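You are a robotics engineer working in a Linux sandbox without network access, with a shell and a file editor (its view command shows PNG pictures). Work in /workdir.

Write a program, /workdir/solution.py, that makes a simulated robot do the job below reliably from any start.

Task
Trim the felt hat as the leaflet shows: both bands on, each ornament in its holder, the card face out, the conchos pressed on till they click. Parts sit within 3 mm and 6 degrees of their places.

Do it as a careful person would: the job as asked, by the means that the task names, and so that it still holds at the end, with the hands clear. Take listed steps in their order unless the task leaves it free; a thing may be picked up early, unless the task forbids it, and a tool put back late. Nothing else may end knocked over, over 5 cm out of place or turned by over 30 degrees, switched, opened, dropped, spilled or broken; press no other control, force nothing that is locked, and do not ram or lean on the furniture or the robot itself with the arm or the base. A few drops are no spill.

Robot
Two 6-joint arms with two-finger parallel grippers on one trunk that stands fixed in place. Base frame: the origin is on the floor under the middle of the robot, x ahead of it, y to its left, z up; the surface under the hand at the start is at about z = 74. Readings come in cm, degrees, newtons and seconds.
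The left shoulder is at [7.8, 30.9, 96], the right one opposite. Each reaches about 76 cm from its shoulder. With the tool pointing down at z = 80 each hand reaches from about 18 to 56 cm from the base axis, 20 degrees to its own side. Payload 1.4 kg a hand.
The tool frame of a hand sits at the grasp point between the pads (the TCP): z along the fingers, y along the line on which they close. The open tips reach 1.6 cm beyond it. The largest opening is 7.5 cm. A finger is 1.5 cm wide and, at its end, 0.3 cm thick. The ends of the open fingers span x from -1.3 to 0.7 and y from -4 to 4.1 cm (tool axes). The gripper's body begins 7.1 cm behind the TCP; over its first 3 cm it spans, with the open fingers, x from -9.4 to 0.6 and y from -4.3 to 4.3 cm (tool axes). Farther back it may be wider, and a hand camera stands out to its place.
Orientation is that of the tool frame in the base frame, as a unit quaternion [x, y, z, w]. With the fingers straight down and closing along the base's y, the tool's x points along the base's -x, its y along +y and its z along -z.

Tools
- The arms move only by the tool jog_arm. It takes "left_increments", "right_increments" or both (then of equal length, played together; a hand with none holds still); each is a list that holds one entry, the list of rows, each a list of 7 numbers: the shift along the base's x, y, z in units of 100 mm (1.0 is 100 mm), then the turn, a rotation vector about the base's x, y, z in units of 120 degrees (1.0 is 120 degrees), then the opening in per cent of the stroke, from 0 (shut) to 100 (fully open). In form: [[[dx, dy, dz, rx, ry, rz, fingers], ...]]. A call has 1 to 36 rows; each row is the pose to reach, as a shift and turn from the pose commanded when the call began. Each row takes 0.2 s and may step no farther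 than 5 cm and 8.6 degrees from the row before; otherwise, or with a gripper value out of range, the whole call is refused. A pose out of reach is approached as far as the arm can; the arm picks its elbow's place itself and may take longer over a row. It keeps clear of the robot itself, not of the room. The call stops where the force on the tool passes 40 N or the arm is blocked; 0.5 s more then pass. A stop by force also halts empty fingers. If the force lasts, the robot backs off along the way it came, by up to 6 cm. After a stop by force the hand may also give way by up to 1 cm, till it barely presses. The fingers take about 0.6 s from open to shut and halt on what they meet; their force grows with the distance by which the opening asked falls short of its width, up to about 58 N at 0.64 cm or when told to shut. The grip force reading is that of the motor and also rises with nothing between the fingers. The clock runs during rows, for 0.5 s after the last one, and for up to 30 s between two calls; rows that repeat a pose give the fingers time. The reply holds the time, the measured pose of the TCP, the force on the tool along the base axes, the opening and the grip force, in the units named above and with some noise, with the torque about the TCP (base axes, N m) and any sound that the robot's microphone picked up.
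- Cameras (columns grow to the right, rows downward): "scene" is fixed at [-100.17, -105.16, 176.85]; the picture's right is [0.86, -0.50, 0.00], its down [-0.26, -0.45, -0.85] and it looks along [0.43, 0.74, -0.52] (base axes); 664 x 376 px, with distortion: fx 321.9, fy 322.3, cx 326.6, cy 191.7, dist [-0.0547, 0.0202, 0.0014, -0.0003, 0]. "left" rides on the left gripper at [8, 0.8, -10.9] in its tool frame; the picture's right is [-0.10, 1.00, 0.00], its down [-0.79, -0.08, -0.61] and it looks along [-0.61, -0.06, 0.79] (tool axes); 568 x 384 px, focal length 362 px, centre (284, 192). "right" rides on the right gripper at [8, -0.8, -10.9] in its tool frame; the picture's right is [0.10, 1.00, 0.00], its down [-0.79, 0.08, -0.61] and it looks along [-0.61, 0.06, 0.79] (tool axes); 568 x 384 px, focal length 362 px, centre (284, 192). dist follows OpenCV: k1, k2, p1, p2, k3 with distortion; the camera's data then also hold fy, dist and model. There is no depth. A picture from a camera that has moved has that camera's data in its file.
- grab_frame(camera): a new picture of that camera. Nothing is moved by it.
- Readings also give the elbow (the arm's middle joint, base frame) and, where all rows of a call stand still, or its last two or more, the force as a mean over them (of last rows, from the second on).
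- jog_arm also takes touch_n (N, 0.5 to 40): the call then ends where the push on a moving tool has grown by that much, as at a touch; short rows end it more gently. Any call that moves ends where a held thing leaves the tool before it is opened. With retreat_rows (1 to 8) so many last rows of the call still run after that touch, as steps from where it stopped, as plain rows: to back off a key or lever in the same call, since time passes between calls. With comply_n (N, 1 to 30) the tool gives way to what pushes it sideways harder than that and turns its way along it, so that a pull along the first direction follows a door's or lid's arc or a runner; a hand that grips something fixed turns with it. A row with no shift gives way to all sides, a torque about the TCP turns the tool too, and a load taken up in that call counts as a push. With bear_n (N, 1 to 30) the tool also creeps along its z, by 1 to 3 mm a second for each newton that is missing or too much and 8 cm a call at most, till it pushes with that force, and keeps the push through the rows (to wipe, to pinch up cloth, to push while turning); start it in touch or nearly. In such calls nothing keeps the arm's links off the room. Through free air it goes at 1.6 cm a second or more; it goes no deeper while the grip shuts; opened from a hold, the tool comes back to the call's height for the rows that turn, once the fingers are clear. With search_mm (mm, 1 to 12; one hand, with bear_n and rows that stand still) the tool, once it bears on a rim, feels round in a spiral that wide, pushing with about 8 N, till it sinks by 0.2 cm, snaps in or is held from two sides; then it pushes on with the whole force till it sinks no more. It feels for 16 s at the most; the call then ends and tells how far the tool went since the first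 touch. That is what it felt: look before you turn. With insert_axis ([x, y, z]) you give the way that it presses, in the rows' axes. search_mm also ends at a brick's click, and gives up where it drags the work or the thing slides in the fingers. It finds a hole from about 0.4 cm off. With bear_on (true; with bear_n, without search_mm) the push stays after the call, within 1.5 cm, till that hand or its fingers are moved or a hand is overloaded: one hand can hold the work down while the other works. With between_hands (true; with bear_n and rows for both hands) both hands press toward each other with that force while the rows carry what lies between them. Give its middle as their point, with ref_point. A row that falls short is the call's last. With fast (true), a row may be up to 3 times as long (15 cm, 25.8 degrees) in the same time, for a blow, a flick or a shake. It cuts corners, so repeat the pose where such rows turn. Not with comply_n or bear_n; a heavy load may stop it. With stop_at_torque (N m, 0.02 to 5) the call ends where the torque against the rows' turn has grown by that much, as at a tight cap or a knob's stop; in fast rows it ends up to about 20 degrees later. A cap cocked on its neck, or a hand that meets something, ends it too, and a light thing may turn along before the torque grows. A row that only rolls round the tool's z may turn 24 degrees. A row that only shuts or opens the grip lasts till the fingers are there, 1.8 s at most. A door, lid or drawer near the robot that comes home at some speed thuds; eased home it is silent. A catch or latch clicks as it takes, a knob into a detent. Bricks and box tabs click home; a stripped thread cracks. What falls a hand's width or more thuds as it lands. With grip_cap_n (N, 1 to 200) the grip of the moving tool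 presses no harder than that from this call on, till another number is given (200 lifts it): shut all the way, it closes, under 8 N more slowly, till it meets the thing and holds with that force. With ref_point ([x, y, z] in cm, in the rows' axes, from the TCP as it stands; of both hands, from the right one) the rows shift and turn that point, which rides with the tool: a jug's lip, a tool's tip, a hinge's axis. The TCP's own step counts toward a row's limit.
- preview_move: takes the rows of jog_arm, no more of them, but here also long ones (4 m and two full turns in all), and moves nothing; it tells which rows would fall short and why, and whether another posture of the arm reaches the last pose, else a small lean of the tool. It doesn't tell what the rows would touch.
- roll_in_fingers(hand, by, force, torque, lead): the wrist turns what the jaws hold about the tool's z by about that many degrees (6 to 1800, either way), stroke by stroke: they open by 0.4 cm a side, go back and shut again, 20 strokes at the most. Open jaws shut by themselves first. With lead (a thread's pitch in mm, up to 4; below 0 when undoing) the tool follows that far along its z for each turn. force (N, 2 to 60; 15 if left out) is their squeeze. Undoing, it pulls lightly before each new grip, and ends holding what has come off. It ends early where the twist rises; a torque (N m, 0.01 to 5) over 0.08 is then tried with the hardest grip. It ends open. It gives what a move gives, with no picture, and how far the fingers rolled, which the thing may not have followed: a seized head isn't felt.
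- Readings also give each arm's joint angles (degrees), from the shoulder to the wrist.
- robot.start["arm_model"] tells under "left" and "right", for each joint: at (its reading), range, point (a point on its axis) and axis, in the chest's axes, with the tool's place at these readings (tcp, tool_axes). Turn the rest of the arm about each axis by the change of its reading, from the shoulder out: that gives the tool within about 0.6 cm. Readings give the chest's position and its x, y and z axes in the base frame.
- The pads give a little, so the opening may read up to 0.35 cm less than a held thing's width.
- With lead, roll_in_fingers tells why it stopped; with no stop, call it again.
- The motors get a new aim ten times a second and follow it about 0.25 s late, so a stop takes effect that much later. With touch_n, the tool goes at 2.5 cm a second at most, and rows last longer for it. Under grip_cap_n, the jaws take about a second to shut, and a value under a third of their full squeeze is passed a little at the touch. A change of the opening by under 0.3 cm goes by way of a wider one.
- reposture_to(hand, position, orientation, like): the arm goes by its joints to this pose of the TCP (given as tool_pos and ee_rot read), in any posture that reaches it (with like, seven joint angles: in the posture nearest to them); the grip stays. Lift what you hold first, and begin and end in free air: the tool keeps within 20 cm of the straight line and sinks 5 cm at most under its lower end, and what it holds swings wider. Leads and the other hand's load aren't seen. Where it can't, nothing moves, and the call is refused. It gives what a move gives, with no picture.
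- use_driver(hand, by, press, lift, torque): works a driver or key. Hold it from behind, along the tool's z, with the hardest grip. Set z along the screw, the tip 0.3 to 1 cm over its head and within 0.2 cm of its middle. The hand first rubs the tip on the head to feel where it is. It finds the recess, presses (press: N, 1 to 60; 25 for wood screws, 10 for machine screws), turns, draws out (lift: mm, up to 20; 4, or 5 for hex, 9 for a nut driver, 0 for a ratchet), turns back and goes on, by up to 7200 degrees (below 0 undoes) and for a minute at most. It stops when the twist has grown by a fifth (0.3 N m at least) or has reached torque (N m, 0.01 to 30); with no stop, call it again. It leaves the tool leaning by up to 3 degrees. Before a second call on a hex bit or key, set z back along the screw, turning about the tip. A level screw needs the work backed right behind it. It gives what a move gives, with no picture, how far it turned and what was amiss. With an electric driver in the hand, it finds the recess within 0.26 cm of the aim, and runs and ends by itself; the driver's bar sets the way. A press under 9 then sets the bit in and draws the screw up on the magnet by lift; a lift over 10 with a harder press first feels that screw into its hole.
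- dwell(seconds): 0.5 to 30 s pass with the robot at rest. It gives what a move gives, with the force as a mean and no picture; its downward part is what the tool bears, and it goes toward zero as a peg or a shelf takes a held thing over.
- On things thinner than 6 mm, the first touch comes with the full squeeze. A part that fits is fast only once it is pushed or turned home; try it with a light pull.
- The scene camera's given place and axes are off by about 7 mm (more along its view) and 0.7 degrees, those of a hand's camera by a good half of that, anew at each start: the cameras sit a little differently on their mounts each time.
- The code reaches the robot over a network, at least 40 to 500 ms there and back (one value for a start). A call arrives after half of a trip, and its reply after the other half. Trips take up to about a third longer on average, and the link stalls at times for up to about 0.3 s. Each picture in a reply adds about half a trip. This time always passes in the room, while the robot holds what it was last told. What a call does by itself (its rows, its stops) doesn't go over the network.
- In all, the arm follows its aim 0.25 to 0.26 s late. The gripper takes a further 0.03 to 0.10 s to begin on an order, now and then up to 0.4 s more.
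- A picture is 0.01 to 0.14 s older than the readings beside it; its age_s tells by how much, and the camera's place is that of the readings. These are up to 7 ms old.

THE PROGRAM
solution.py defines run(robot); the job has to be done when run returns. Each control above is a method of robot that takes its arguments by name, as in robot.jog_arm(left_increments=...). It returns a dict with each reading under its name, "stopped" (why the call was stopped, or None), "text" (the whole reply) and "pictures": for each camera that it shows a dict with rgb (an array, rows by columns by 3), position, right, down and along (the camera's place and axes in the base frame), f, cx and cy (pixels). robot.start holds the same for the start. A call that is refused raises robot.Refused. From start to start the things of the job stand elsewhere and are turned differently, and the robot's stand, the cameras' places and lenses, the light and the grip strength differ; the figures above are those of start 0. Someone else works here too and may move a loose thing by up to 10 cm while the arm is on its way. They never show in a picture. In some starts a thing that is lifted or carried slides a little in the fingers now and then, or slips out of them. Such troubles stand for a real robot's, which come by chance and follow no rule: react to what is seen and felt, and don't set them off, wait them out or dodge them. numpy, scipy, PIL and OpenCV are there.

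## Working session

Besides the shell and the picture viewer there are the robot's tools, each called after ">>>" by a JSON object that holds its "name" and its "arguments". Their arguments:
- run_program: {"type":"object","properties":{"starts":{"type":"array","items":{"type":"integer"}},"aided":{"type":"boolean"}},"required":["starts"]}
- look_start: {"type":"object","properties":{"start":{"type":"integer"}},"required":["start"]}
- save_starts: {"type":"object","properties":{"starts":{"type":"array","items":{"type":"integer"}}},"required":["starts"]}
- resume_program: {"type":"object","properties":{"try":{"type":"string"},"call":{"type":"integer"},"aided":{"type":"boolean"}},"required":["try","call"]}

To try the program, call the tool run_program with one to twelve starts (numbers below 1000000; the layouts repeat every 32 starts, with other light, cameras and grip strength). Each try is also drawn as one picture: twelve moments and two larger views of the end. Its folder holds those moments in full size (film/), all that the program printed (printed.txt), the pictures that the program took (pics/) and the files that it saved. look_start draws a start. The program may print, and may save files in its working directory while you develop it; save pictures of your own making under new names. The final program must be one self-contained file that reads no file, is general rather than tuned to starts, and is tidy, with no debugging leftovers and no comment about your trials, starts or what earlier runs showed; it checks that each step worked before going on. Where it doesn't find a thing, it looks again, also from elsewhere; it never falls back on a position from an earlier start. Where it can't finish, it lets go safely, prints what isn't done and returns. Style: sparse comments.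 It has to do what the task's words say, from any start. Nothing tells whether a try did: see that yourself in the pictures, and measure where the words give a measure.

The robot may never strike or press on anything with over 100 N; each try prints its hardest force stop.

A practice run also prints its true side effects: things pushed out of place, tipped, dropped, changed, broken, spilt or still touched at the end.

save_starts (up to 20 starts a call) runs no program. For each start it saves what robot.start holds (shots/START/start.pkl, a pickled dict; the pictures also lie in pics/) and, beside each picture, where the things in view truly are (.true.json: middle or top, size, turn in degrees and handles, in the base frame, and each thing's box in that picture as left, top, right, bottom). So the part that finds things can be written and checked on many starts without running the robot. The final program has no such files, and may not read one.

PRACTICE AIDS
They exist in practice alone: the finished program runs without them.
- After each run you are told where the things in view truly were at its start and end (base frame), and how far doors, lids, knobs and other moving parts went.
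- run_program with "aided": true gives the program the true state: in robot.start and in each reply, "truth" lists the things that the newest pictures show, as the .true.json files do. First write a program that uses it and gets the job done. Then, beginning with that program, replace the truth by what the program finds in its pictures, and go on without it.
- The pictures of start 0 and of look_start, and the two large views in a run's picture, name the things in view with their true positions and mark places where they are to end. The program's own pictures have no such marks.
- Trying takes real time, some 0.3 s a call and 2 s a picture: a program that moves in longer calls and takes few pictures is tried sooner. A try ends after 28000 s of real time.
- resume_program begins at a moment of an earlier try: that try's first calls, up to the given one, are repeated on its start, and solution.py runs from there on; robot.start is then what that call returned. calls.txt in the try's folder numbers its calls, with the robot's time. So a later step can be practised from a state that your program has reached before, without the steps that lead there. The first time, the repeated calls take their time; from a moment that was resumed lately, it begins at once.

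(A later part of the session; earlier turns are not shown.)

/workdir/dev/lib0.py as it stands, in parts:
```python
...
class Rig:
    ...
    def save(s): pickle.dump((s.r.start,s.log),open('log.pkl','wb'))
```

>>> {"name": "run_program", "arguments": {"starts": [512,515,518,521,524,526,529,531,534,537,540,543]}}

```text
start 512: the program ran to its end; ended at 1663 s after 891 calls; force stops 0; side effects: none; picture: runs/053_start512/film.png
truly, at the start (base frame, cm): western felt hat middle [38.7, -17.4, 79.6], turned 90.0 degrees; leather hat band middle [33.8, 12.6, 76.2], turned -90.0 degrees; turquoise bead hat band middle [33.7, -48.8, 76.0], turned -88.0 degrees; barred pheasant feather middle [49.1, 15.8, 82.6], turned -90.0 degrees; teal feather middle [49.4, 4.2, 82.0], turned -90.0 degrees; red feather middle [49.2, 21.6, 81.4], turned -90.0 degrees; dried button flower middle [49.2, 10.0, 80.3], turned -90.0 degrees; star hat pick middle [50.5, -56.6, 78.7], turned -87.0 degrees; heart hat pick middle [50.0, -45.0, 78.5], turned -88.0 degrees; daisy hat pick middle [50.3, -50.8, 78.6], turned -87.0 degrees; small playing card middle [49.5, -39.4, 77.8], turned -88.0 degrees; silver concho middle [26.5, 27.3, 74.5], turned -142.0 degrees; hat pick board middle [38.2, -48.6, 75.5], turned -88.0 degrees; feather board middle [37.5, 13.0, 75.9], turned -90.0 degrees
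truly, at the end (base frame, cm): western felt hat middle [38.7, -16.6, 79.6], turned -90.0 degrees; leather hat band middle [38.2, -16.6, 75.9], turned -93.0 degrees; turquoise bead hat band middle [38.8, -16.5, 77.7], turned 87.0 degrees; barred pheasant feather middle [36.9, -5.7, 82.6], turned -111.0 degrees; teal feather middle [33.5, -7.0, 81.9], turned -106.0 degrees; red feather middle [31.7, -9.7, 81.4], turned -101.0 degrees; dried button flower middle [30.0, -12.9, 80.3], turned -97.0 degrees; star hat pick middle [30.7, -22.1, 78.7], turned -84.0 degrees; heart hat pick middle [32.9, -25.0, 78.5], turned -81.0 degrees; daisy hat pick middle [36.2, -26.9, 78.6], turned -74.0 degrees; small playing card middle [29.3, -16.6, 77.8], turned -92.0 degrees; silver concho middle [43.3, -29.4, 75.1], turned 154.0 degrees; silver concho middle [34.4, -29.5, 75.1], turned 149.0 degrees; silver concho middle [38.8, -30.4, 75.1], turned 142.0 degrees; hat pick board middle [38.1, -48.6, 75.5], turned -87.0 degrees; feather board middle [37.5, 12.9, 75.9], turned -90.0 degrees

start 515: the program ran to its end; ended at 1005 s after 663 calls; force stops 0; side effects: none; picture: runs/053_start515/film.png
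truly, at the start (base frame, cm): western felt hat middle [36.2, -14.2, 79.6], turned -90.0 degrees; leather hat band middle [27.2, 17.4, 76.2], turned -95.0 degrees; turquoise bead hat band middle [27.5, -47.3, 76.0], turned -81.0 degrees; barred pheasant feather middle [42.8, 19.3, 82.6], turned -95.0 degrees; teal feather middle [42.1, 7.7, 82.0], turned -95.0 degrees; red feather middle [43.3, 25.1, 81.4], turned -95.0 degrees; dried button flower middle [42.4, 13.5, 80.3], turned -95.0 degrees; heart hat pick middle [43.3, -41.7, 78.5], turned -81.0 degrees; daisy hat pick middle [44.2, -47.4, 78.6], turned -81.0 degrees; small playing card middle [42.1, -36.2, 77.8], turned -81.0 degrees; silver concho middle [53.3, 19.1, 74.5], turned 161.0 degrees; silver concho middle [49.7, 8.8, 74.5], turned 60.0 degrees; feather board middle [31.0, 17.5, 75.9], turned -95.0 degrees; hat pick board middle [32.0, -46.6, 75.5], turned -81.0 degrees; hat trimming leaflet middle [64.5, -13.6, 87.3], turned -87.0 degrees
truly, at the end (base frame, cm): western felt hat middle [36.6, -14.6, 79.6], turned -90.0 degrees; leather hat band middle [35.9, -14.6, 75.9], turned -89.0 degrees; turquoise bead hat band middle [36.5, -14.6, 77.7], turned 90.0 degrees; barred pheasant feather middle [33.9, -3.8, 82.6], turned -107.0 degrees; teal feather middle [30.5, -5.3, 81.9], turned -102.0 degrees; red feather middle [28.8, -8.6, 81.4], turned -96.0 degrees; dried button flower middle [27.3, -11.5, 80.3], turned -95.0 degrees; star hat pick middle [28.9, -20.7, 78.7], turned -81.0 degrees; heart hat pick middle [31.4, -23.6, 78.5], turned -76.0 degrees; daisy hat pick middle [34.5, -25.0, 78.6], turned -70.0 degrees; small playing card middle [27.0, -15.4, 77.8], turned -89.0 degrees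; silver concho middle [41.1, -27.4, 75.1], turned 111.0 degrees; silver concho middle [32.2, -27.5, 75.1], turned -94.0 degrees; silver concho middle [36.6, -28.4, 75.1], turned 90.0 degrees; hat pick board middle [32.0, -46.6, 75.5], turned -81.0 degrees; feather board middle [31.0, 17.5, 75.9], turned -95.0 degrees

start 518: the program ran to its end; ended at 1352 s after 748 calls; force stops 0; side effects: none; picture: runs/053_start518/film.png
truly, at the start (base frame, cm): western felt hat middle [37.5, -14.0, 79.6], turned -90.0 degrees; leather hat band middle [26.0, 30.2, 76.2], turned 94.0 degrees; turquoise bead hat band middle [26.6, -44.4, 76.0], turned -92.0 degrees; barred pheasant feather middle [43.5, 19.9, 82.6], turned -91.0 degrees; teal feather middle [43.6, 8.3, 82.0], turned -91.0 degrees; red feather middle [43.7, 25.7, 81.4], turned -91.0 degrees; dried button flower middle [43.5, 14.2, 80.3], turned -91.0 degrees; heart hat pick middle [43.1, -41.9, 78.5], turned -92.0 degrees; small playing card middle [43.0, -36.2, 77.8], turned -92.0 degrees; silver concho middle [61.4, 24.3, 74.5], turned -119.0 degrees; silver concho middle [40.2, 6.7, 75.3], turned -31.0 degrees; feather board middle [31.8, 17.3, 75.9], turned -91.0 degrees; hat trimming leaflet middle [65.6, -12.4, 87.3], turned -92.0 degrees; hat pick board middle [31.0, -44.6, 75.5], turned -92.0 degrees
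truly, at the end (base frame, cm): western felt hat middle [37.5, -13.7, 79.6], turned -90.0 degrees; leather hat band middle [36.9, -13.6, 75.9], turned -90.0 degrees; turquoise bead hat band middle [37.5, -13.7, 77.7], turned -88.0 degrees; barred pheasant feather middle [35.0, -2.8, 82.6], turned -108.0 degrees; teal feather middle [31.6, -4.3, 81.9], turned -102.0 degrees; red feather middle [29.9, -7.2, 81.4], turned -99.0 degrees; dried button flower middle [28.5, -10.4, 80.3], turned -94.0 degrees; star hat pick middle [29.7, -19.6, 78.7], turned -82.0 degrees; heart hat pick middle [32.1, -22.6, 78.5], turned -77.0 degrees; daisy hat pick middle [35.3, -24.1, 78.6], turned -71.0 degrees; small playing card middle [27.9, -14.3, 77.8], turned -88.0 degrees; silver concho middle [37.5, -27.5, 75.1], turned 91.0 degrees; silver concho middle [41.9, -26.6, 75.1], turned -150.0 degrees; silver concho middle [33.0, -26.5, 75.1], turned 133.0 degrees; hat pick board middle [30.9, -44.6, 75.5], turned -91.0 degrees; feather board middle [31.8, 17.4, 75.9], turned -91.0 degrees

start 521: the program ran to its end; ended at 1395 s after 806 calls; force stops 0; side effects: none; picture: runs/053_start521/film.png
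truly, at the start (base frame, cm): western felt hat middle [39.3, -9.6, 79.6], turned -88.0 degrees; leather hat band middle [27.0, 24.2, 76.2], turned -83.0 degrees; turquoise bead hat band middle [27.9, -40.7, 76.0], turned -90.0 degrees; barred pheasant feather middle [44.2, 24.0, 82.6], turned -91.0 degrees; teal feather middle [44.3, 12.4, 82.0], turned -91.0 degrees; red feather middle [44.3, 29.8, 81.4], turned -91.0 degrees; dried button flower middle [44.2, 18.2, 80.3], turned -91.0 degrees; star hat pick middle [44.4, -49.1, 78.7], turned -89.0 degrees; heart hat pick middle [44.3, -37.5, 78.5], turned -89.0 degrees; daisy hat pick middle [44.3, -43.3, 78.6], turned -89.0 degrees; small playing card middle [44.0, -31.9, 77.8], turned -90.0 degrees; silver concho middle [44.7, 41.7, 74.5], turned -13.0 degrees; hat pick board middle [32.4, -40.7, 75.5], turned -90.0 degrees; feather board middle [32.5, 21.3, 75.9], turned -91.0 degrees
truly, at the end (base frame, cm): western felt hat middle [41.2, -10.1, 79.6], turned -89.0 degrees; leather hat band middle [40.6, -10.1, 75.9], turned -90.0 degrees; turquoise bead hat band middle [41.1, -10.0, 77.7], turned -90.0 degrees; barred pheasant feather middle [38.7, 0.7, 82.6], turned -108.0 degrees; teal feather middle [35.3, -0.8, 81.9], turned -102.0 degrees; red feather middle [33.2, -3.3, 81.4], turned -98.0 degrees; dried button flower middle [32.2, -6.8, 80.3], turned -94.0 degrees; star hat pick middle [33.5, -16.2, 78.7], turned -82.0 degrees; heart hat pick middle [35.9, -19.1, 78.5], turned -77.0 degrees; daisy hat pick middle [39.0, -20.5, 78.6], turned -71.0 degrees; small playing card middle [31.8, -10.7, 77.8], turned -90.0 degrees; silver concho middle [41.5, -23.9, 75.1], turned -160.0 degrees; silver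 concho middle [37.0, -23.1, 75.1], turned -90.0 degrees; silver concho middle [45.9, -22.9, 75.1], turned -31.0 degrees; hat pick board middle [32.4, -40.7, 75.5], turned -90.0 degrees; feather board middle [32.5, 21.3, 75.9], turned -91.0 degrees

start 524: the program ran to its end; ended at 1107 s after 678 calls; force stops 0; side effects: none; picture: runs/053_start524/film.png
truly, at the start (base frame, cm): western felt hat middle [48.0, -8.6, 79.6], turned -87.0 degrees; leather hat band middle [37.1, 25.5, 76.2], turned -98.0 degrees; turquoise bead hat band middle [37.7, -39.6, 76.0], turned -91.0 degrees; barred pheasant feather middle [52.7, 26.4, 82.6], turned -98.0 degrees; teal feather middle [51.4, 14.9, 82.0], turned -98.0 degrees; red feather middle [53.6, 32.2, 81.4], turned -98.0 degrees; star hat pick middle [54.0, -48.4, 78.7], turned -91.0 degrees; heart hat pick middle [54.2, -36.8, 78.5], turned -91.0 degrees; daisy hat pick middle [54.1, -42.6, 78.6], turned -91.0 degrees; small playing card middle [54.1, -31.1, 77.8], turned -91.0 degrees; silver concho middle [52.4, 37.1, 75.0], turned 145.0 degrees; hat pick board middle [42.2, -39.7, 75.5], turned -91.0 degrees; feather board middle [40.8, 25.3, 75.9], turned -98.0 degrees
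truly, at the end (base frame, cm): western felt hat middle [48.0, -8.7, 79.6], turned -87.0 degrees; leather hat band middle [47.5, -8.7, 75.9], turned -88.0 degrees; turquoise bead hat band middle [48.0, -8.5, 77.7], turned -85.0 degrees; barred pheasant feather middle [45.0, 1.3, 82.6], turned -107.0 degrees; teal feather middle [42.2, -0.2, 82.0], turned -101.0 degrees; red feather middle [40.5, -2.5, 81.4], turned -97.0 degrees; dried button flower middle [39.2, -5.5, 80.3], turned -94.0 degrees; star hat pick middle [40.3, -14.8, 78.7], turned -80.0 degrees; heart hat pick middle [43.1, -17.7, 78.5], turned -75.0 degrees; daisy hat pick middle [46.2, -19.2, 78.6], turned -69.0 degrees; small playing card middle [38.4, -9.6, 77.8], turned -88.0 degrees; silver concho middle [44.2, -21.8, 75.1], turned -26.0 degrees; silver concho middle [48.7, -22.5, 75.1], turned 163.0 degrees; hat pick board middle [42.3, -39.7, 75.5], turned -91.0 degrees; feather board middle [40.8, 25.3, 75.9], turned -98.0 degrees

start 526: the program ran to its end; ended at 1027 s after 672 calls; force stops 0; side effects: none; picture: runs/053_start526/film.png
truly, at the start (base frame, cm): western felt hat middle [35.6, -9.5, 79.6], turned -91.0 degrees; leather hat band middle [28.3, 22.9, 76.2], turned -86.0 degrees; turquoise bead hat band middle [28.6, -41.2, 76.0], turned -86.0 degrees; barred pheasant feather middle [43.3, 27.2, 82.6], turned -86.0 degrees; teal feather middle [44.5, 15.7, 82.0], turned -86.0 degrees; red feather middle [42.9, 33.0, 81.4], turned -86.0 degrees; dried button flower middle [43.8, 21.5, 80.3], turned -86.0 degrees; star hat pick middle [45.5, -48.6, 78.7], turned -86.0 degrees; heart hat pick middle [44.8, -37.1, 78.5], turned -86.0 degrees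; daisy hat pick middle [45.2, -42.8, 78.6], turned -86.0 degrees; small playing card middle [44.2, -31.4, 77.8], turned -86.0 degrees; silver concho middle [41.4, 12.3, 75.3], turned 98.0 degrees; silver concho middle [47.7, 27.0, 74.9], turned 66.0 degrees; hat pick board middle [33.0, -40.9, 75.5], turned -86.0 degrees; feather board middle [31.9, 23.6, 75.9], turned -86.0 degrees
truly, at the end (base frame, cm): western felt hat middle [35.6, -9.4, 79.6], turned -91.0 degrees; leather hat band middle [35.0, -9.4, 75.9], turned -89.0 degrees; turquoise bead hat band middle [35.5, -9.4, 77.7], turned 91.0 degrees; barred pheasant feather middle [32.7, 0.6, 82.6], turned -106.0 degrees; teal feather middle [29.3, -0.3, 81.9], turned -102.0 degrees; red feather middle [27.8, -3.1, 81.4], turned -98.0 degrees; dried button flower middle [26.5, -6.1, 80.3], turned -93.0 degrees; star hat pick middle [27.9, -15.5, 78.7], turned -82.0 degrees; heart hat pick middle [30.2, -18.2, 78.5], turned -76.0 degrees; daisy hat pick middle [33.5, -19.8, 78.6], turned -70.0 degrees; small playing card middle [26.0, -10.0, 77.8], turned -90.0 degrees; silver concho middle [35.4, -23.2, 75.1], turned 153.0 degrees; silver concho middle [31.0, -22.2, 75.1], turned 118.0 degrees; silver concho middle [39.9, -22.4, 75.1], turned 8.0 degrees; hat pick board middle [33.0, -40.9, 75.5], turned -86.0 degrees; feather board middle [31.9, 23.6, 75.9], turned -86.0 degrees

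start 529: the program ran to its end; ended at 1274 s after 767 calls; force stops 0; side effects: none; picture: runs/053_start529/film.png
truly, at the start (base frame, cm): western felt hat middle [42.5, -4.0, 79.6], turned -90.0 degrees; leather hat band middle [33.8, 26.9, 76.2], turned -173.0 degrees; turquoise bead hat band middle [32.8, -36.5, 76.0], turned -87.0 degrees; barred pheasant feather middle [48.4, 31.5, 82.6], turned -87.0 degrees; teal feather middle [49.3, 20.0, 82.0], turned -87.0 degrees; red feather middle [48.1, 37.3, 81.4], turned -87.0 degrees; dried button flower middle [48.8, 25.8, 80.3], turned -87.0 degrees; heart hat pick middle [49.1, -32.4, 78.5], turned -86.0 degrees; daisy hat pick middle [49.4, -38.2, 78.6], turned -86.0 degrees; small playing card middle [48.5, -26.8, 77.8], turned -87.0 degrees; silver concho middle [40.3, 41.6, 74.9], turned 180.0 degrees; silver concho middle [58.5, 27.9, 74.5], turned -179.0 degrees; feather board middle [36.9, 28.1, 75.9], turned -87.0 degrees; hat pick board middle [37.3, -36.2, 75.5], turned -87.0 degrees; hat trimming leaflet middle [70.0, -4.9, 87.3], turned -91.0 degrees
truly, at the end (base frame, cm): western felt hat middle [40.6, -4.2, 79.6], turned -99.0 degrees; leather hat band middle [40.1, -4.2, 75.9], turned -99.0 degrees; turquoise bead hat band middle [40.5, -4.2, 77.7], turned 81.0 degrees; barred pheasant feather middle [39.6, 6.4, 82.6], turned -116.0 degrees; teal feather middle [36.5, 5.0, 81.9], turned -112.0 degrees; red feather middle [34.3, 3.1, 81.4], turned -108.0 degrees; dried button flower middle [32.4, 0.4, 80.3], turned -103.0 degrees; star hat pick middle [31.9, -8.9, 78.7], turned -92.0 degrees; heart hat pick middle [33.8, -12.1, 78.5], turned -86.0 degrees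; daisy hat pick middle [36.8, -14.2, 78.6], turned -80.0 degrees; small playing card middle [31.3, -3.5, 77.8], turned -99.0 degrees; silver concho middle [34.1, -16.1, 75.1], turned -71.0 degrees; silver concho middle [42.9, -17.6, 75.1], turned 34.0 degrees; silver concho middle [38.4, -17.8, 75.1], turned -49.0 degrees; hat pick board middle [37.3, -36.2, 75.5], turned -86.0 degrees; feather board middle [36.9, 28.1, 75.9], turned -87.0 degrees

start 531: the program ran to its end; ended at 1079 s after 653 calls; force stops 0; side effects: none; picture: runs/053_start531/film.png
truly, at the start (base frame, cm): western felt hat middle [42.5, -9.0, 79.6], turned -90.0 degrees; leather hat band middle [33.6, 21.5, 76.2], turned -92.0 degrees; turquoise bead hat band middle [31.5, -39.9, 76.0], turned -88.0 degrees; barred pheasant feather middle [49.0, 24.3, 82.6], turned -92.0 degrees; teal feather middle [49.0, 12.7, 82.0], turned -92.0 degrees; dried button flower middle [48.9, 18.5, 80.3], turned -92.0 degrees; star hat pick middle [48.3, -47.7, 78.7], turned -88.0 degrees; heart hat pick middle [47.9, -36.2, 78.5], turned -88.0 degrees; daisy hat pick middle [48.1, -41.9, 78.6], turned -88.0 degrees; small playing card middle [47.4, -30.5, 77.8], turned -88.0 degrees; silver concho middle [34.2, 26.6, 75.3], turned -92.0 degrees; silver concho middle [33.2, 41.4, 74.5], turned -112.0 degrees; hat pick board middle [36.0, -39.7, 75.5], turned -88.0 degrees; feather board middle [37.3, 21.8, 75.9], turned -92.0 degrees
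truly, at the end (base frame, cm): western felt hat middle [39.7, -7.4, 79.6], turned -90.0 degrees; leather hat band middle [39.2, -7.6, 75.9], turned -89.0 degrees; turquoise bead hat band middle [39.6, -7.3, 77.7], turned -90.0 degrees; barred pheasant feather middle [37.3, 2.9, 82.6], turned -106.0 degrees; teal feather middle [33.8, 1.6, 81.9], turned -102.0 degrees; red feather middle [32.1, -1.3, 81.4], turned -97.0 degrees; dried button flower middle [30.5, -4.4, 80.3], turned -93.0 degrees; star hat pick middle [32.1, -13.7, 78.7], turned -81.0 degrees; heart hat pick middle [34.3, -16.4, 78.5], turned -77.0 degrees; daisy hat pick middle [37.7, -18.1, 78.6], turned -71.0 degrees; small playing card middle [30.1, -8.3, 77.8], turned -89.0 degrees; silver concho middle [35.2, -20.3, 75.1], turned -103.0 degrees; silver concho middle [39.7, -21.2, 75.1], turned -112.0 degrees; silver concho middle [44.1, -20.3, 75.1], turned -106.0 degrees; hat pick board middle [36.0, -39.7, 75.5], turned -88.0 degrees; feather board middle [37.3, 21.8, 75.9], turned -92.0 degrees

start 534: the program ran to its end; ended at 1171 s after 717 calls; force stops 0; side effects: none; picture: runs/053_start534/film.png
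truly, at the start (base frame, cm): western felt hat middle [47.5, -14.0, 79.6], turned -90.0 degrees; leather hat band middle [38.0, 17.5, 76.2], turned -86.0 degrees; turquoise bead hat band middle [38.6, -45.6, 76.0], turned -88.0 degrees; barred pheasant feather middle [53.2, 21.7, 82.6], turned -86.0 degrees; teal feather middle [54.2, 10.1, 82.0], turned -86.0 degrees; red feather middle [52.8, 27.5, 81.4], turned -86.0 degrees; dried button flower middle [53.6, 15.9, 80.3], turned -86.0 degrees; star hat pick middle [55.3, -53.6, 78.7], turned -88.0 degrees; heart hat pick middle [55.0, -42.0, 78.5], turned -88.0 degrees; daisy hat pick middle [55.1, -47.8, 78.6], turned -88.0 degrees; small playing card middle [54.5, -36.4, 77.8], turned -88.0 degrees; hat pick board middle [43.1, -45.4, 75.5], turned -88.0 degrees; feather board middle [41.7, 18.1, 75.9], turned -86.0 degrees
truly, at the end (base frame, cm): western felt hat middle [47.5, -13.5, 79.6], turned -90.0 degrees; leather hat band middle [46.9, -13.6, 75.9], turned -89.0 degrees; turquoise bead hat band middle [47.4, -13.5, 77.7], turned -89.0 degrees; barred pheasant feather middle [44.5, -3.4, 82.6], turned -107.0 degrees; teal feather middle [42.1, -4.5, 81.9], turned -103.0 degrees; red feather middle [39.4, -6.8, 81.4], turned -99.0 degrees; dried button flower middle [38.2, -9.9, 80.3], turned -92.0 degrees; star hat pick middle [39.6, -19.5, 78.7], turned -83.0 degrees; heart hat pick middle [42.0, -22.3, 78.5], turned -77.0 degrees; daisy hat pick middle [45.1, -24.2, 78.6], turned -72.0 degrees; small playing card middle [38.0, -14.1, 77.8], turned -89.0 degrees; silver concho middle [52.0, -26.4, 75.1], turned 180.0 degrees; silver concho middle [47.5, -27.3, 75.1], turned -176.0 degrees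; silver concho middle [43.1, -26.4, 75.1], turned -121.0 degrees; hat pick board middle [43.1, -45.4, 75.5], turned -88.0 degrees; feather board middle [42.6, 18.4, 75.9], turned -87.0 degrees

start 537: the program ran to its end; ended at 1354 s after 701 calls; force stops 0; side effects: none; picture: runs/053_start537/film.png
truly, at the start (base frame, cm): western felt hat middle [47.6, -13.1, 79.6], turned -90.0 degrees; leather hat band middle [37.8, 20.3, 76.2], turned -91.0 degrees; turquoise bead hat band middle [38.3, -45.2, 76.0], turned -94.0 degrees; barred pheasant feather middle [53.2, 23.3, 82.6], turned -91.0 degrees; teal feather middle [53.3, 11.7, 82.0], turned -91.0 degrees; red feather middle [53.3, 29.1, 81.4], turned -91.0 degrees; dried button flower middle [53.2, 17.5, 80.3], turned -91.0 degrees; star hat pick middle [54.1, -54.9, 78.7], turned -94.0 degrees; heart hat pick middle [54.9, -43.3, 78.5], turned -94.0 degrees; daisy hat pick middle [54.5, -49.1, 78.6], turned -94.0 degrees; silver concho middle [29.0, -6.6, 74.5], turned -119.0 degrees; feather board middle [41.5, 20.6, 75.9], turned -91.0 degrees; hat pick board middle [42.8, -45.5, 75.5], turned -94.0 degrees
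truly, at the end (base frame, cm): western felt hat middle [47.5, -12.4, 79.6], turned -91.0 degrees; leather hat band middle [47.0, -12.3, 75.9], turned -91.0 degrees; turquoise bead hat band middle [47.5, -12.3, 77.7], turned -92.0 degrees; barred pheasant feather middle [44.7, -2.3, 82.6], turned -109.0 degrees; teal feather middle [41.7, -3.0, 81.9], turned -104.0 degrees; red feather middle [39.5, -5.5, 81.4], turned -100.0 degrees; dried button flower middle [38.2, -8.7, 80.3], turned -94.0 degrees; star hat pick middle [39.7, -18.2, 78.7], turned -83.0 degrees; heart hat pick middle [42.2, -21.2, 78.5], turned -78.0 degrees; daisy hat pick middle [44.9, -22.9, 78.6], turned -72.0 degrees; small playing card middle [38.1, -12.7, 77.8], turned -91.0 degrees; silver concho middle [42.9, -25.3, 75.1], turned -17.0 degrees; silver concho middle [47.4, -26.2, 75.1], turned -169.0 degrees; hat pick board middle [42.8, -45.5, 75.5], turned -94.0 degrees; feather board middle [41.5, 20.6, 75.9], turned -91.0 degrees

start 540: the program ran to its end; ended at 1200 s after 697 calls; force stops 0; side effects: none; picture: runs/053_start540/film.png
truly, at the start (base frame, cm): western felt hat middle [37.5, -14.0, 79.6], turned -90.0 degrees; leather hat band middle [27.1, 16.7, 76.2], turned -90.0 degrees; turquoise bead hat band middle [28.5, -46.1, 76.0], turned -85.0 degrees; barred pheasant feather middle [42.5, 19.8, 82.6], turned -90.0 degrees; teal feather middle [42.7, 8.2, 82.0], turned -90.0 degrees; red feather middle [42.6, 25.6, 81.4], turned -90.0 degrees; star hat pick middle [45.7, -53.1, 78.7], turned -85.0 degrees; heart hat pick middle [44.7, -41.6, 78.5], turned -85.0 degrees; daisy hat pick middle [45.1, -47.4, 78.6], turned -85.0 degrees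; small playing card middle [43.9, -36.0, 77.8], turned -85.0 degrees; silver concho middle [41.4, 37.1, 74.5], turned 90.0 degrees; silver concho middle [64.6, 12.5, 74.5], turned -143.0 degrees; hat pick board middle [33.0, -45.7, 75.5], turned -85.0 degrees; feather board middle [30.8, 17.1, 75.9], turned -90.0 degrees
truly, at the end (base frame, cm): western felt hat middle [39.3, -15.8, 79.6], turned -93.0 degrees; leather hat band middle [38.7, -15.8, 75.9], turned -94.0 degrees; turquoise bead hat band middle [39.2, -15.8, 77.7], turned 85.0 degrees; barred pheasant feather middle [37.1, -5.6, 82.6], turned -112.0 degrees; teal feather middle [34.2, -6.1, 81.9], turned -107.0 degrees; red feather middle [32.3, -8.6, 81.4], turned -102.0 degrees; dried button flower middle [30.1, -11.4, 80.3], turned -98.0 degrees; star hat pick middle [31.1, -21.2, 78.7], turned -86.0 degrees; heart hat pick middle [33.2, -24.2, 78.5], turned -81.0 degrees; daisy hat pick middle [36.3, -26.2, 78.6], turned -76.0 degrees; small playing card middle [29.7, -15.7, 77.8], turned -93.0 degrees; silver concho middle [34.1, -28.4, 75.1], turned 15.0 degrees; silver concho middle [38.5, -29.6, 75.1], turned 34.0 degrees; hat pick board middle [33.0, -45.7, 75.5], turned -85.0 degrees; feather board middle [30.8, 17.1, 75.9], turned -90.0 degrees

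start 543: the program ran to its end; ended at 226 s after 89 calls; force stops 0; side effects: none; picture: runs/053_start543/film.png
truly, at the start (base frame, cm): western felt hat middle [35.6, -8.9, 79.6], turned -89.0 degrees; leather hat band middle [27.3, 26.0, 76.2], turned -97.0 degrees; turquoise bead hat band middle [28.4, -40.1, 76.0], turned -89.0 degrees; barred pheasant feather middle [42.9, 27.3, 82.6], turned -97.0 degrees; teal feather middle [41.8, 15.8, 82.0], turned -97.0 degrees; red feather middle [43.6, 33.1, 81.4], turned -97.0 degrees; dried button flower middle [42.2, 21.6, 80.3], turned -97.0 degrees; heart hat pick middle [44.8, -36.8, 78.5], turned -89.0 degrees; daisy hat pick middle [44.8, -42.6, 78.6], turned -89.0 degrees; small playing card middle [44.4, -31.1, 77.8], turned -89.0 degrees; silver concho middle [41.3, 37.7, 75.1], turned -171.0 degrees; silver concho middle [39.5, 11.5, 75.0], turned 8.0 degrees; silver concho middle [37.9, 16.8, 75.3], turned 85.0 degrees; feather board middle [31.0, 26.0, 75.9], turned -97.0 degrees; hat pick board middle [32.9, -40.0, 75.5], turned -89.0 degrees; hat trimming leaflet middle [68.0, -6.1, 87.3], turned -81.0 degrees
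truly, at the end (base frame, cm): western felt hat middle [36.1, -8.7, 79.6], turned -90.0 degrees; leather hat band middle [34.8, -8.9, 81.1], turned -95.0 degrees; turquoise bead hat band middle [28.4, -40.1, 76.0], turned -89.0 degrees; barred pheasant feather middle [42.9, 27.3, 82.6], turned -97.0 degrees; teal feather middle [41.8, 15.8, 82.0], turned -97.0 degrees; red feather middle [43.6, 33.1, 81.4], turned -97.0 degrees; star hat pick middle [45.0, -48.3, 78.7], turned -89.0 degrees; heart hat pick middle [44.8, -36.8, 78.5], turned -89.0 degrees; daisy hat pick middle [44.8, -42.6, 78.6], turned -89.0 degrees; small playing card middle [44.4, -31.1, 77.8], turned -89.0 degrees; hat pick board middle [32.9, -40.0, 75.5], turned -89.0 degrees; feather board middle [31.0, 26.0, 75.9], turned -97.0 degrees
Not done: leather band. no hand can bring the leather band to the hat
Not done: bead band. 
Not done: card. 
Not done: concho 1. 
Not done: concho 2. 
Not done: concho 3. 
Not done: star. 
Not done: heart. 
Not done: daisy. 
Not done: flower. 
Not done: red. 
Not done: teal. 
Not done: pheasant.
```

View /workdir/runs/053_start543/film.png

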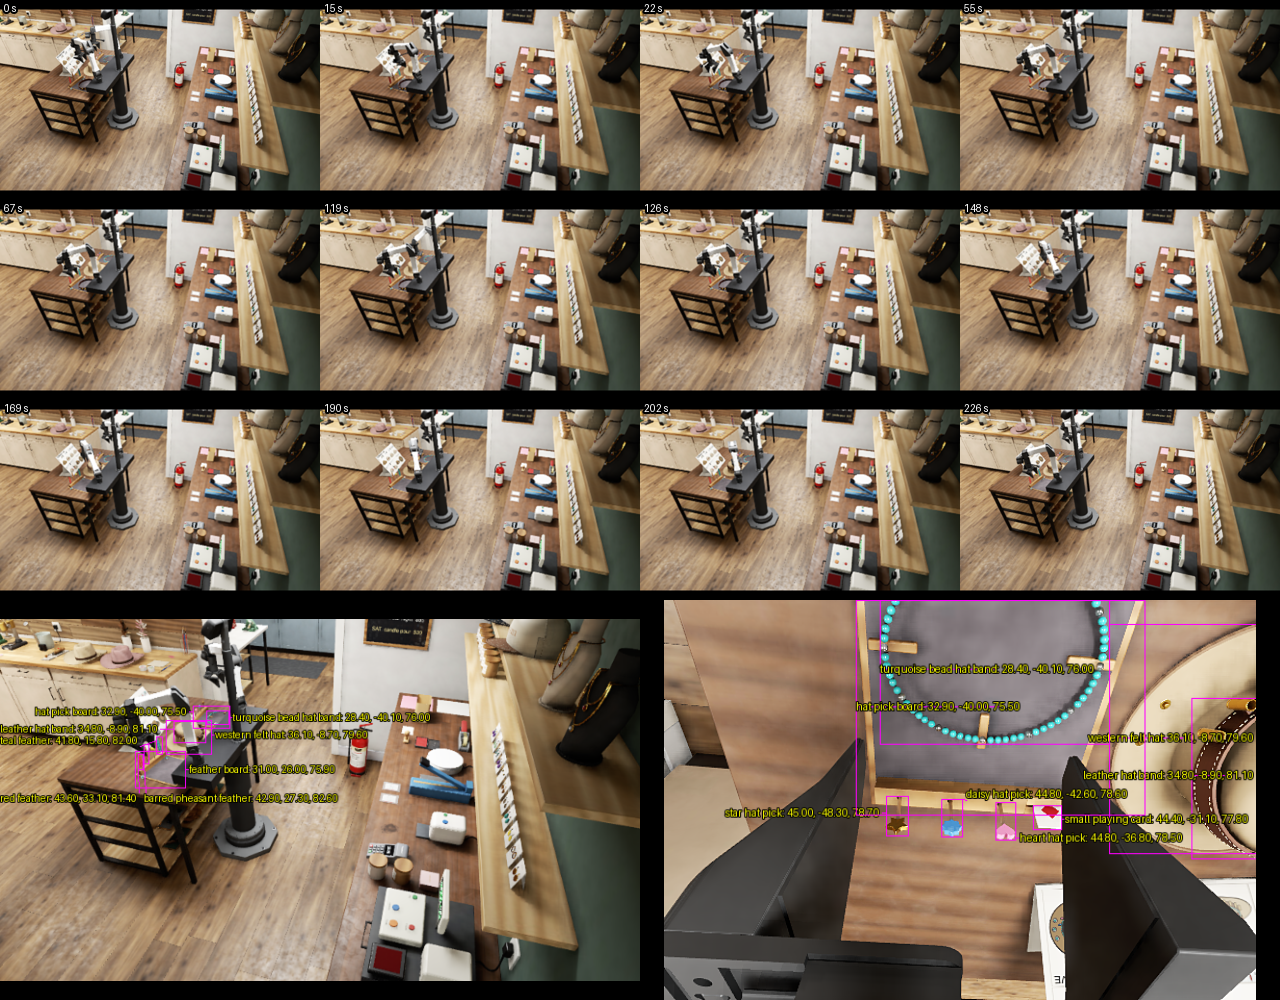

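```bash
cd /workdir && cp solution.py dev/solution_053.py && cut -c1-170 runs/053_start543/calls.txt | tail -62; ls runs/053_start543/pics | grep png | tr '\n' ' '
```

```text
28 118.6 s grab_frame
29 124.4 s jog_arm
30 125.8 s jog_arm
31 128.9 s jog_arm
32 129.0 s grab_frame
33 131.1 s jog_arm
34 131.2 s grab_frame
35 132.9 s jog_arm
36 133.8 s jog_arm
37 133.8 s grab_frame
38 136.3 s jog_arm
39 137.3 s jog_arm
40 139.3 s jog_arm
41 139.4 s grab_frame
42 147.8 s jog_arm
43 149.0 s jog_arm
44 149.1 s grab_frame
45 150.6 s jog_arm
46 151.4 s jog_arm
47 151.4 s grab_frame
48 153.7 s jog_arm
49 154.4 s jog_arm
50 155.2 s jog_arm
51 155.3 s grab_frame
52 157.4 s jog_arm
53 158.2 s jog_arm
54 158.9 s jog_arm
55 159.0 s grab_frame
56 160.0 s jog_arm
57 160.8 s jog_arm
58 162.2 s jog_arm
59 163.8 s jog_arm
60 164.9 s jog_arm
61 168.9 s jog_arm
62 172.6 s jog_arm
63 174.0 s jog_arm
64 174.0 s grab_frame
65 177.9 s jog_arm
66 178.0 s grab_frame
67 181.0 s jog_arm
68 183.2 s jog_arm
69 183.2 s grab_frame
70 186.9 s jog_arm
71 186.9 s grab_frame
72 190.5 s jog_arm
73 192.7 s jog_arm
74 192.8 s grab_frame
75 196.4 s jog_arm
76 196.5 s grab_frame
77 199.9 s jog_arm
78 202.1 s jog_arm
79 202.2 s grab_frame
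80 205.8 s jog_arm
81 205.9 s grab_frame
82 209.2 s jog_arm
83 211.5 s jog_arm
84 211.5 s grab_frame
85 215.1 s jog_arm
86 215.2 s grab_frame
87 218.6 s jog_arm
88 224.6 s jog_arm
89 225.5 s jog_arm
000_left.png 000_right.png 000_scene.png 004_left.png 006_left.png 009_left.png 012_left.png 015_left.png 017_left.png 021_right.png 024_right.png 027_right.png 029_right.png 032_right.png 034_right.png 037_right.png 042_left.png 044_left.png 048_left.png 052_left.png 056_left.png 059_left.png 063_left.png 068_left.png 078_left.png 081_left.png 084_left.png 086_left.png 090_left.png 092_left.png 096_left.png 098_left.png 101_left.png 104_left.png 
```

```bash
cd /workdir && grep -n "    def \|# -----" dev/src/50_job.py && sed -n '/- the bands/,$p' dev/src/50_job.py
```

```text
3:# ---------------------------------------------------------------- the job
70:    def __init__(self, robot):
77:    def use(self, hand):
84:    def holder(self, name):
87:    def seat(self, name):
91:    def rank(self, arm, options, skip=(), low=0):
112:    def check_round(self, point, seen):
119:    def take(self, arm, name, grasp, out, opening, width):
123:        def place(distance):
128:        def look():
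159:    def recheck(self, arm):
175:    def refit(self, arm):
179:        def fit(spread, worth=1, swing=0):
196:    # ------------------------------------------------------------ finding things
198:    def glance(self, arm, x, y, z, yaw, pitch):
205:    def find(self, name, centre, radius, yaws, pictures=(), spread=LYING):
217:    def find_again(self, name):
231:    def survey(self):
248:    def sight_studs(self, side, bands=()):
276:    def find_studs(self):
283:    def find_hat_front(self):
289:    # ------------------------------------------------------------ the hat
291:    def hat_parts(self):
294:    def plan_twist(self, move):
315:    def twist_hat(self, move):
333:    def push_hat(self, move):
360:    def find_moved_hat(self, expected):
365:    def turn_hat(self):
376:    def place_hat(self, reach):
390:    # ------------------------------------------------------------ the bands
392:    def band_grasps(self, name):
398:    def band_seats(self, name):
403:    def lift_band(self, name):
423:    def lower_band(self, arm, name):
427:        def ease(seat, z):
435:        def goal(z):
460:    def view_hat(self, angle):
469:    def band_seated(self, name):
482:    def fit_band(self, name):
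    # ------------------------------------------------------------ the bands

    def band_grasps(self, name):
        """Grasps across the band; the leather's wall leans inward, and the fingers lean with it."""
        ring, lean = (oval(9.85, 8.49, 1.5, 30), 6) if name == 'leather band' else (oval(9.97, 8.6, -0.55, 30), 0)
        return [(abs(pitch - 5) / 30, flat(*P, np.degrees(np.arctan2(T[1], T[0]))) @ turn('x', -lean) @ tip_grasp((0, 0, 0), way, pitch))
                for P, T in zip(*ring) for way in (0, 180) for pitch in (-10, 5, 20, 32)]

    def band_seats(self, name):
        """The beads fit either way round. They take on a part of the leather's turn, since both are later squared together."""
        spins = (0,) if name == 'leather band' else np.clip(0.4 * heading(self.scene.value['leather band']), -2, 2) + (0, 180)
        return [self.seat(name) @ turn('z', spin) for spin in spins]

    def lift_band(self, name):
        scene, plans = self.scene, []
        grasps, top = self.band_grasps(name), 13.3 - SEATS[name][1][2, 3]
        options = [(cost, [scene[name] @ grasp, shift(z=4) @ scene[name] @ grasp, *(seat @ shift(z=z) @ grasp for z in (top - 5, top))],
                    (2.2, 2.2, 0.5, 0.5), grasp)
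                   for cost, grasp in grasps for seat in self.band_seats(name)]
        for hand, arm in self.arms.items():
            if plan := self.rank(arm, options, (), 0.3):
                plans.append((*plan, hand))
        if not plans:
            raise Failed(f'no hand can bring the {name} to the hat')
        _, grasp, hand = min(plans, key=lambda plan: plan[0])
        arm, width = self.use(hand), 0.33 if name == 'leather band' else 0.68
        trace('plan', name, hand, grasp[:3, 3], heading(grasp), tilt_of(grasp @ DOWN), [plan[0] for plan in plans])
        off = self.take(arm, name, grasp, 2.6 * UP, 2.4, width)
        scene.put(name, screw(off * (1, 0, 1, 0, 1, 0)) @ inv(grasp), (0.15, 0.15, 0.15, 2, 2, 2), hand, grasp[:3, 3])
        arm.withdraw(4 * UP)
        arm.look()
        self.refit(arm)

    def lower_band(self, arm, name):
        """Lower the band over the crown till the inner finger has no more room; from there it slides home."""
        scene, rest = self.scene, SEATS[name][1][2, 3]

        def ease(seat, z):
            return slack(arm.joints_for(seat @ shift(z=z) @ inv(scene.value[name])))

        seats = [seat for seat in self.band_seats(name) if ease(seat, 13.3 - rest) > 0.5]
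        if not seats:
            raise Failed('the hat is out of reach')
        spin = inv(self.seat(name)) @ max(seats, key=lambda seat: ease(seat, 6))

        def goal(z):
            held = scene.value[name]
            outward = unit(inv(held)[:3, 3] * (1, 1, 0)) * (0.25 if z < 9 else 0)
            return self.seat(name) @ spin @ shift(*outward + (0, 0, z - rest)) @ inv(held), held[:3, 3]

        arm.travel(goal(13.3)[0])
        self.recheck(arm)
        self.refit(arm)
        heights = np.arange(8, rest, -0.2)
        room = arm.clearance([arm.joints_for(goal(z)[0]) for z in heights], arm.grip + 0.3)
        lowest = heights[max(np.argmax(np.r_[room, -1] < 0) - 1, 0)]
        for z in (12.2, 9.5, lowest + 1.2):
            arm.slide(goal(z)[0], pace=0.4)
            arm.settle(*goal(z), 0.15, 2)
            self.recheck(arm)
            self.refit(arm)
        arm.settle(*goal(lowest), 0.15, 2)
        trace('release', name, lowest, self.misfit(name))
        arm.set_fingers(arm.grip + 0.6)
        scene.put(name, SEATS[name][1] @ spin, (0.12, 0.12, 0.4, 1.5, 1.5, 3), 'hat')
        scene.doubt('hat', (0.3, 0.3, 0, 0, 0, 1))
        arm.withdraw(-2.5 * arm.tool[:3, 2])
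        arm.set_fingers(arm.grip + 2)
        arm.withdraw((11 - lowest) * UP)

    def view_hat(self, angle):
        """Look at the hat's holder side, if possible with the hand that is nearer. Returns the edge points found, by name."""
        point = carry(self.scene['hat'] @ turn('z', angle), (0, -9, 2.5))
        for arm in sorted(self.arms.values(), key=lambda arm: np.linalg.norm(arm.tool[:3, 3] - point)):
            if seen := self.use(arm.hand).view(point, arm.bearing(point) + np.array([0, 20, -20, 40, -40]), 40, 24, list(SEATS)):
                trace('check', seen)
                return Counter({name: found for name, (found, _) in seen.items()})
        return Counter()

    def band_seated(self, name):
        scene, found = self.scene, self.view_hat(-35) + self.view_hat(35)
        if not found[name] and not found['hat'] and 'hat' not in self.vouched:
            raise Moved('hat')
        pose, rest = scene.value[name], SEATS[name][1][2, 3]
        trace('band', name, self.misfit(name))
        if not found[name] or abs(pose[2, 3] - rest) > 0.3 or tilt_of(pose) > 2:
            return False
        scene.put(name, flat(*pose[:2, 3], rest, heading(pose)), (0.08, 0.08, 0.02, 0.1, 0.1, 0.8), 'hat')
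        self.view_hat(0)
        self.sight_studs(0, BANDS[:BANDS.index(name) + 1])
        return True

    def fit_band(self, name):
        if self.scene.bearer[name] == 'hat':
            self.scene.doubt(name, (0.15, 0.15, 0.5, 2, 2, 6))
            if self.band_seated(name):
                return
        if self.holder(name) and not isinstance(self.troubles[name], Moved):
            self.put_back(self.holder(name))
            self.find_again(name)
        if not self.holder(name):
            self.lift_band(name)
        self.lower_band(self.holder(name), name)
        if not self.band_seated(name):
            raise Failed(f'the {name} is not seated')
```

```bash
cd /workdir && python3 - <<'E'
from PIL import Image
n=['048','052','056','059','063','068','078','081','086']
W=Image.new('RGB',(568*3,384*3))
for i,k in enumerate(n): W.paste(Image.open(f'runs/053_start543/pics/{k}_left.png').resize((568,384)),(568*(i%3),384*(i//3)))
W.save('tmp/a.png')
E
sed -n 70,195p dev/src/50_job.py; ls runs/053_start543
```

```text
    def __init__(self, robot):
        self.robot, self.scene = robot, Scene()
        self.arms = {hand: Arm(robot, self.scene, hand) for hand in HANDS}
        self.done, self.troubles, self.vouched = [], {}, set()
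        self.misses, self.chance = 0, np.random.default_rng(0)
        self.tip = self.out = self.twist = self.lean = None

    def use(self, hand):
        """An arm to work with; the other one goes out of its way."""
        for other, arm in self.arms.items():
            if other != hand and np.linalg.norm(gap(arm.tool, REST[other])[:3]) > 6:
                arm.travel(REST[other])
        return self.arms[hand]

    def holder(self, name):
        return self.arms.get(self.scene.bearer.get(name))

    def seat(self, name):
        bearer, pose = SEATS[name]
        return self.scene[bearer] @ pose

    def rank(self, arm, options, skip=(), low=0):
        """Of the options (cost, tool poses, opening, result), the cheapest that is within reach and free: (cost, result) or None.

        After a miss the costs are shuffled a little, so that another way gets its turn.
        """
        reachable, best = [], None
        for cost, poses, opening, result in options:
            joints = list(itertools.takewhile(lambda q: slack(q) > 2, map(arm.joints_for, poses)))
            if len(joints) == len(poses):
                spare, folds = min(map(slack, joints)), [q[2] for q in joints]
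                strain = (max(0, 12 - spare) / 6) ** 2 + max(0, max(folds) - 125) / 10 + np.interp(min(folds), (24, 36, 48), (3.5, 1, 0))
                reachable.append((cost + strain + 0.7 * self.misses * self.chance.random(), joints, opening, result))
        for cost, joints, opening, result in sorted(reachable, key=lambda option: option[0]):
            if best and best[0] <= cost:
                break
            room = arm.clearance(joints, opening, (), skip, low).min()
            cost += 6 * max(0, 0.6 - room)
            if room > -0.3 and not (best and best[0] <= cost):
                best = cost, result
        return best

    def check_round(self, point, seen):
        """Make sure that the large things near a point are where they were."""
        for name in ('hat', *BOARDS):
            near = KINDS[name].solid(carry(inv(self.scene[name]), point)) < 5
            if near and not seen[name][0] and seen[name][1] > 40 and name not in self.vouched:
                raise Moved(name)

    def take(self, arm, name, grasp, out, opening, width):
        """Close in on a thing against the way out, by sight, and shut the fingers on it. Returns how far the grasp is off."""
        scene = self.scene

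        def place(distance):
            T = tipped(arm, scene[name], grasp) if name in RACKS and width < 1 else scene[name] @ grasp
            T = T @ inv(grasp) @ shift(*distance * unit(out)) @ grasp
            return arm.eased(T) if distance > 1 else T

        def look():
            seen, mark = arm.look(), scene.bearer[name] or name
            trace('take', name, seen)
            if not (seen[name][0] or seen[mark][0] or seen[mark][1] < 12 or mark in self.vouched):
                raise Moved(mark)
            self.check_round(place(0)[:3, 3], seen)

        clear = np.linalg.norm(out)
        arm.travel(place(clear + 2 * (slack(arm.joints_for(place(clear + 2))) > 3)), opening)
        look()
        arm.slide(place(clear))
        arm.settle(place(clear), tolerance=0.2, tries=2)
        look()
        arm.slide(place(0.25))
        if np.linalg.norm(gap(arm.tool, place(0.25))[:3]) > 2.5:
            arm.withdraw(3 * unit(carry(scene[name], out) - scene[name][:3, 3]))
            raise Failed(f'the fingers land on the {name}')
        arm.settle(place(0), tries=2)
        arm.look()
        arm.settle(place(0), tries=3)
        arm.set_fingers(0, grip_cap_n=30)
        off, arm.origin = gap(inv(arm.tool) @ place(0), np.eye(4)), (arm.tool, scene[name])
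        arm.set_fingers(0, grip_cap_n=200)
        arm.grip = arm.opening
        trace('grip', name, arm.grip, off)
        if abs(arm.grip - width) > 0.1 + 0.15 * width:
            arm.set_fingers(opening)
            arm.slide(place(clear))
            raise Moved(name)
        return off

    def recheck(self, arm):
        """Look at the hat again, allowing for what a touch may have moved."""
        scene = self.scene
        marks = self.hat_parts()
        scene.doubt('hat', (0.02, 0.02, 0, 0, 0, 0.05))
        if 'leather band' in marks:
            scene.doubt('leather band', (0.01, 0.01, 0, 0, 0, 0.15))
        seen = arm.look()
        if not any(seen[mark][0] for mark in marks):
            scene.doubt('hat', (0.4, 0.4, 0, 0, 0, 1.5))
            seen.update({mark: scene.track(mark, arm.picture) for mark in marks[::-1]})
            found, expected = np.sum([seen[mark] for mark in marks], 0)
            if not found and expected > 20 and 'hat' not in self.vouched:
                raise Moved('hat')
        trace('look', arm.load, seen)

    def refit(self, arm):
        """Fit the held thing to the last picture: as it was, or slid in the fingers if that fits clearly better."""
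        scene, name = self.scene, arm.load

        def fit(spread, worth=1, swing=0):
            trial = scene.copy()
            trial.value[name] = shift(z=0.8) @ turn('y', swing) @ shift(z=-0.8) @ scene.value[name]
            trial.doubt(name, spread, inv(scene.value[name])[:3, 3])
            return worth * trial.track(name, arm.picture)[0] - 21 * bool(swing), trial

        slid = (0.2, 0.2, 0.2, 1, 1, 0) if name in CONCHOS else (0.25, 0.1, 0.25, 2, 5, 2)
        trials = [fit((0.02, 0.01, 0.02, 0.1, 0.2, 0.1), 1.25), fit(slid)]
        if name in BANDS and not any(found for found, _ in trials):
            trials += [fit((0.3, 0.15, 0.3, 4, 5, 5), 1, swing) for swing in (12, -12, 24, -24, 36, -36, 48, -48)]
        found, trial = max(trials, key=lambda trial: trial[0])
        trace('refit', name, [count for count, _ in trials], gap(trial.value[name], scene.value[name]))
        if found:
            scene.adopt(trial)
        elif name in BANDS and abs(arm.opening - arm.grip) > 0.05:
            raise Failed(f'the {name} has slid in the fingers')

calls.txt
film
film.png
pics
printed.txt
solution.py
```

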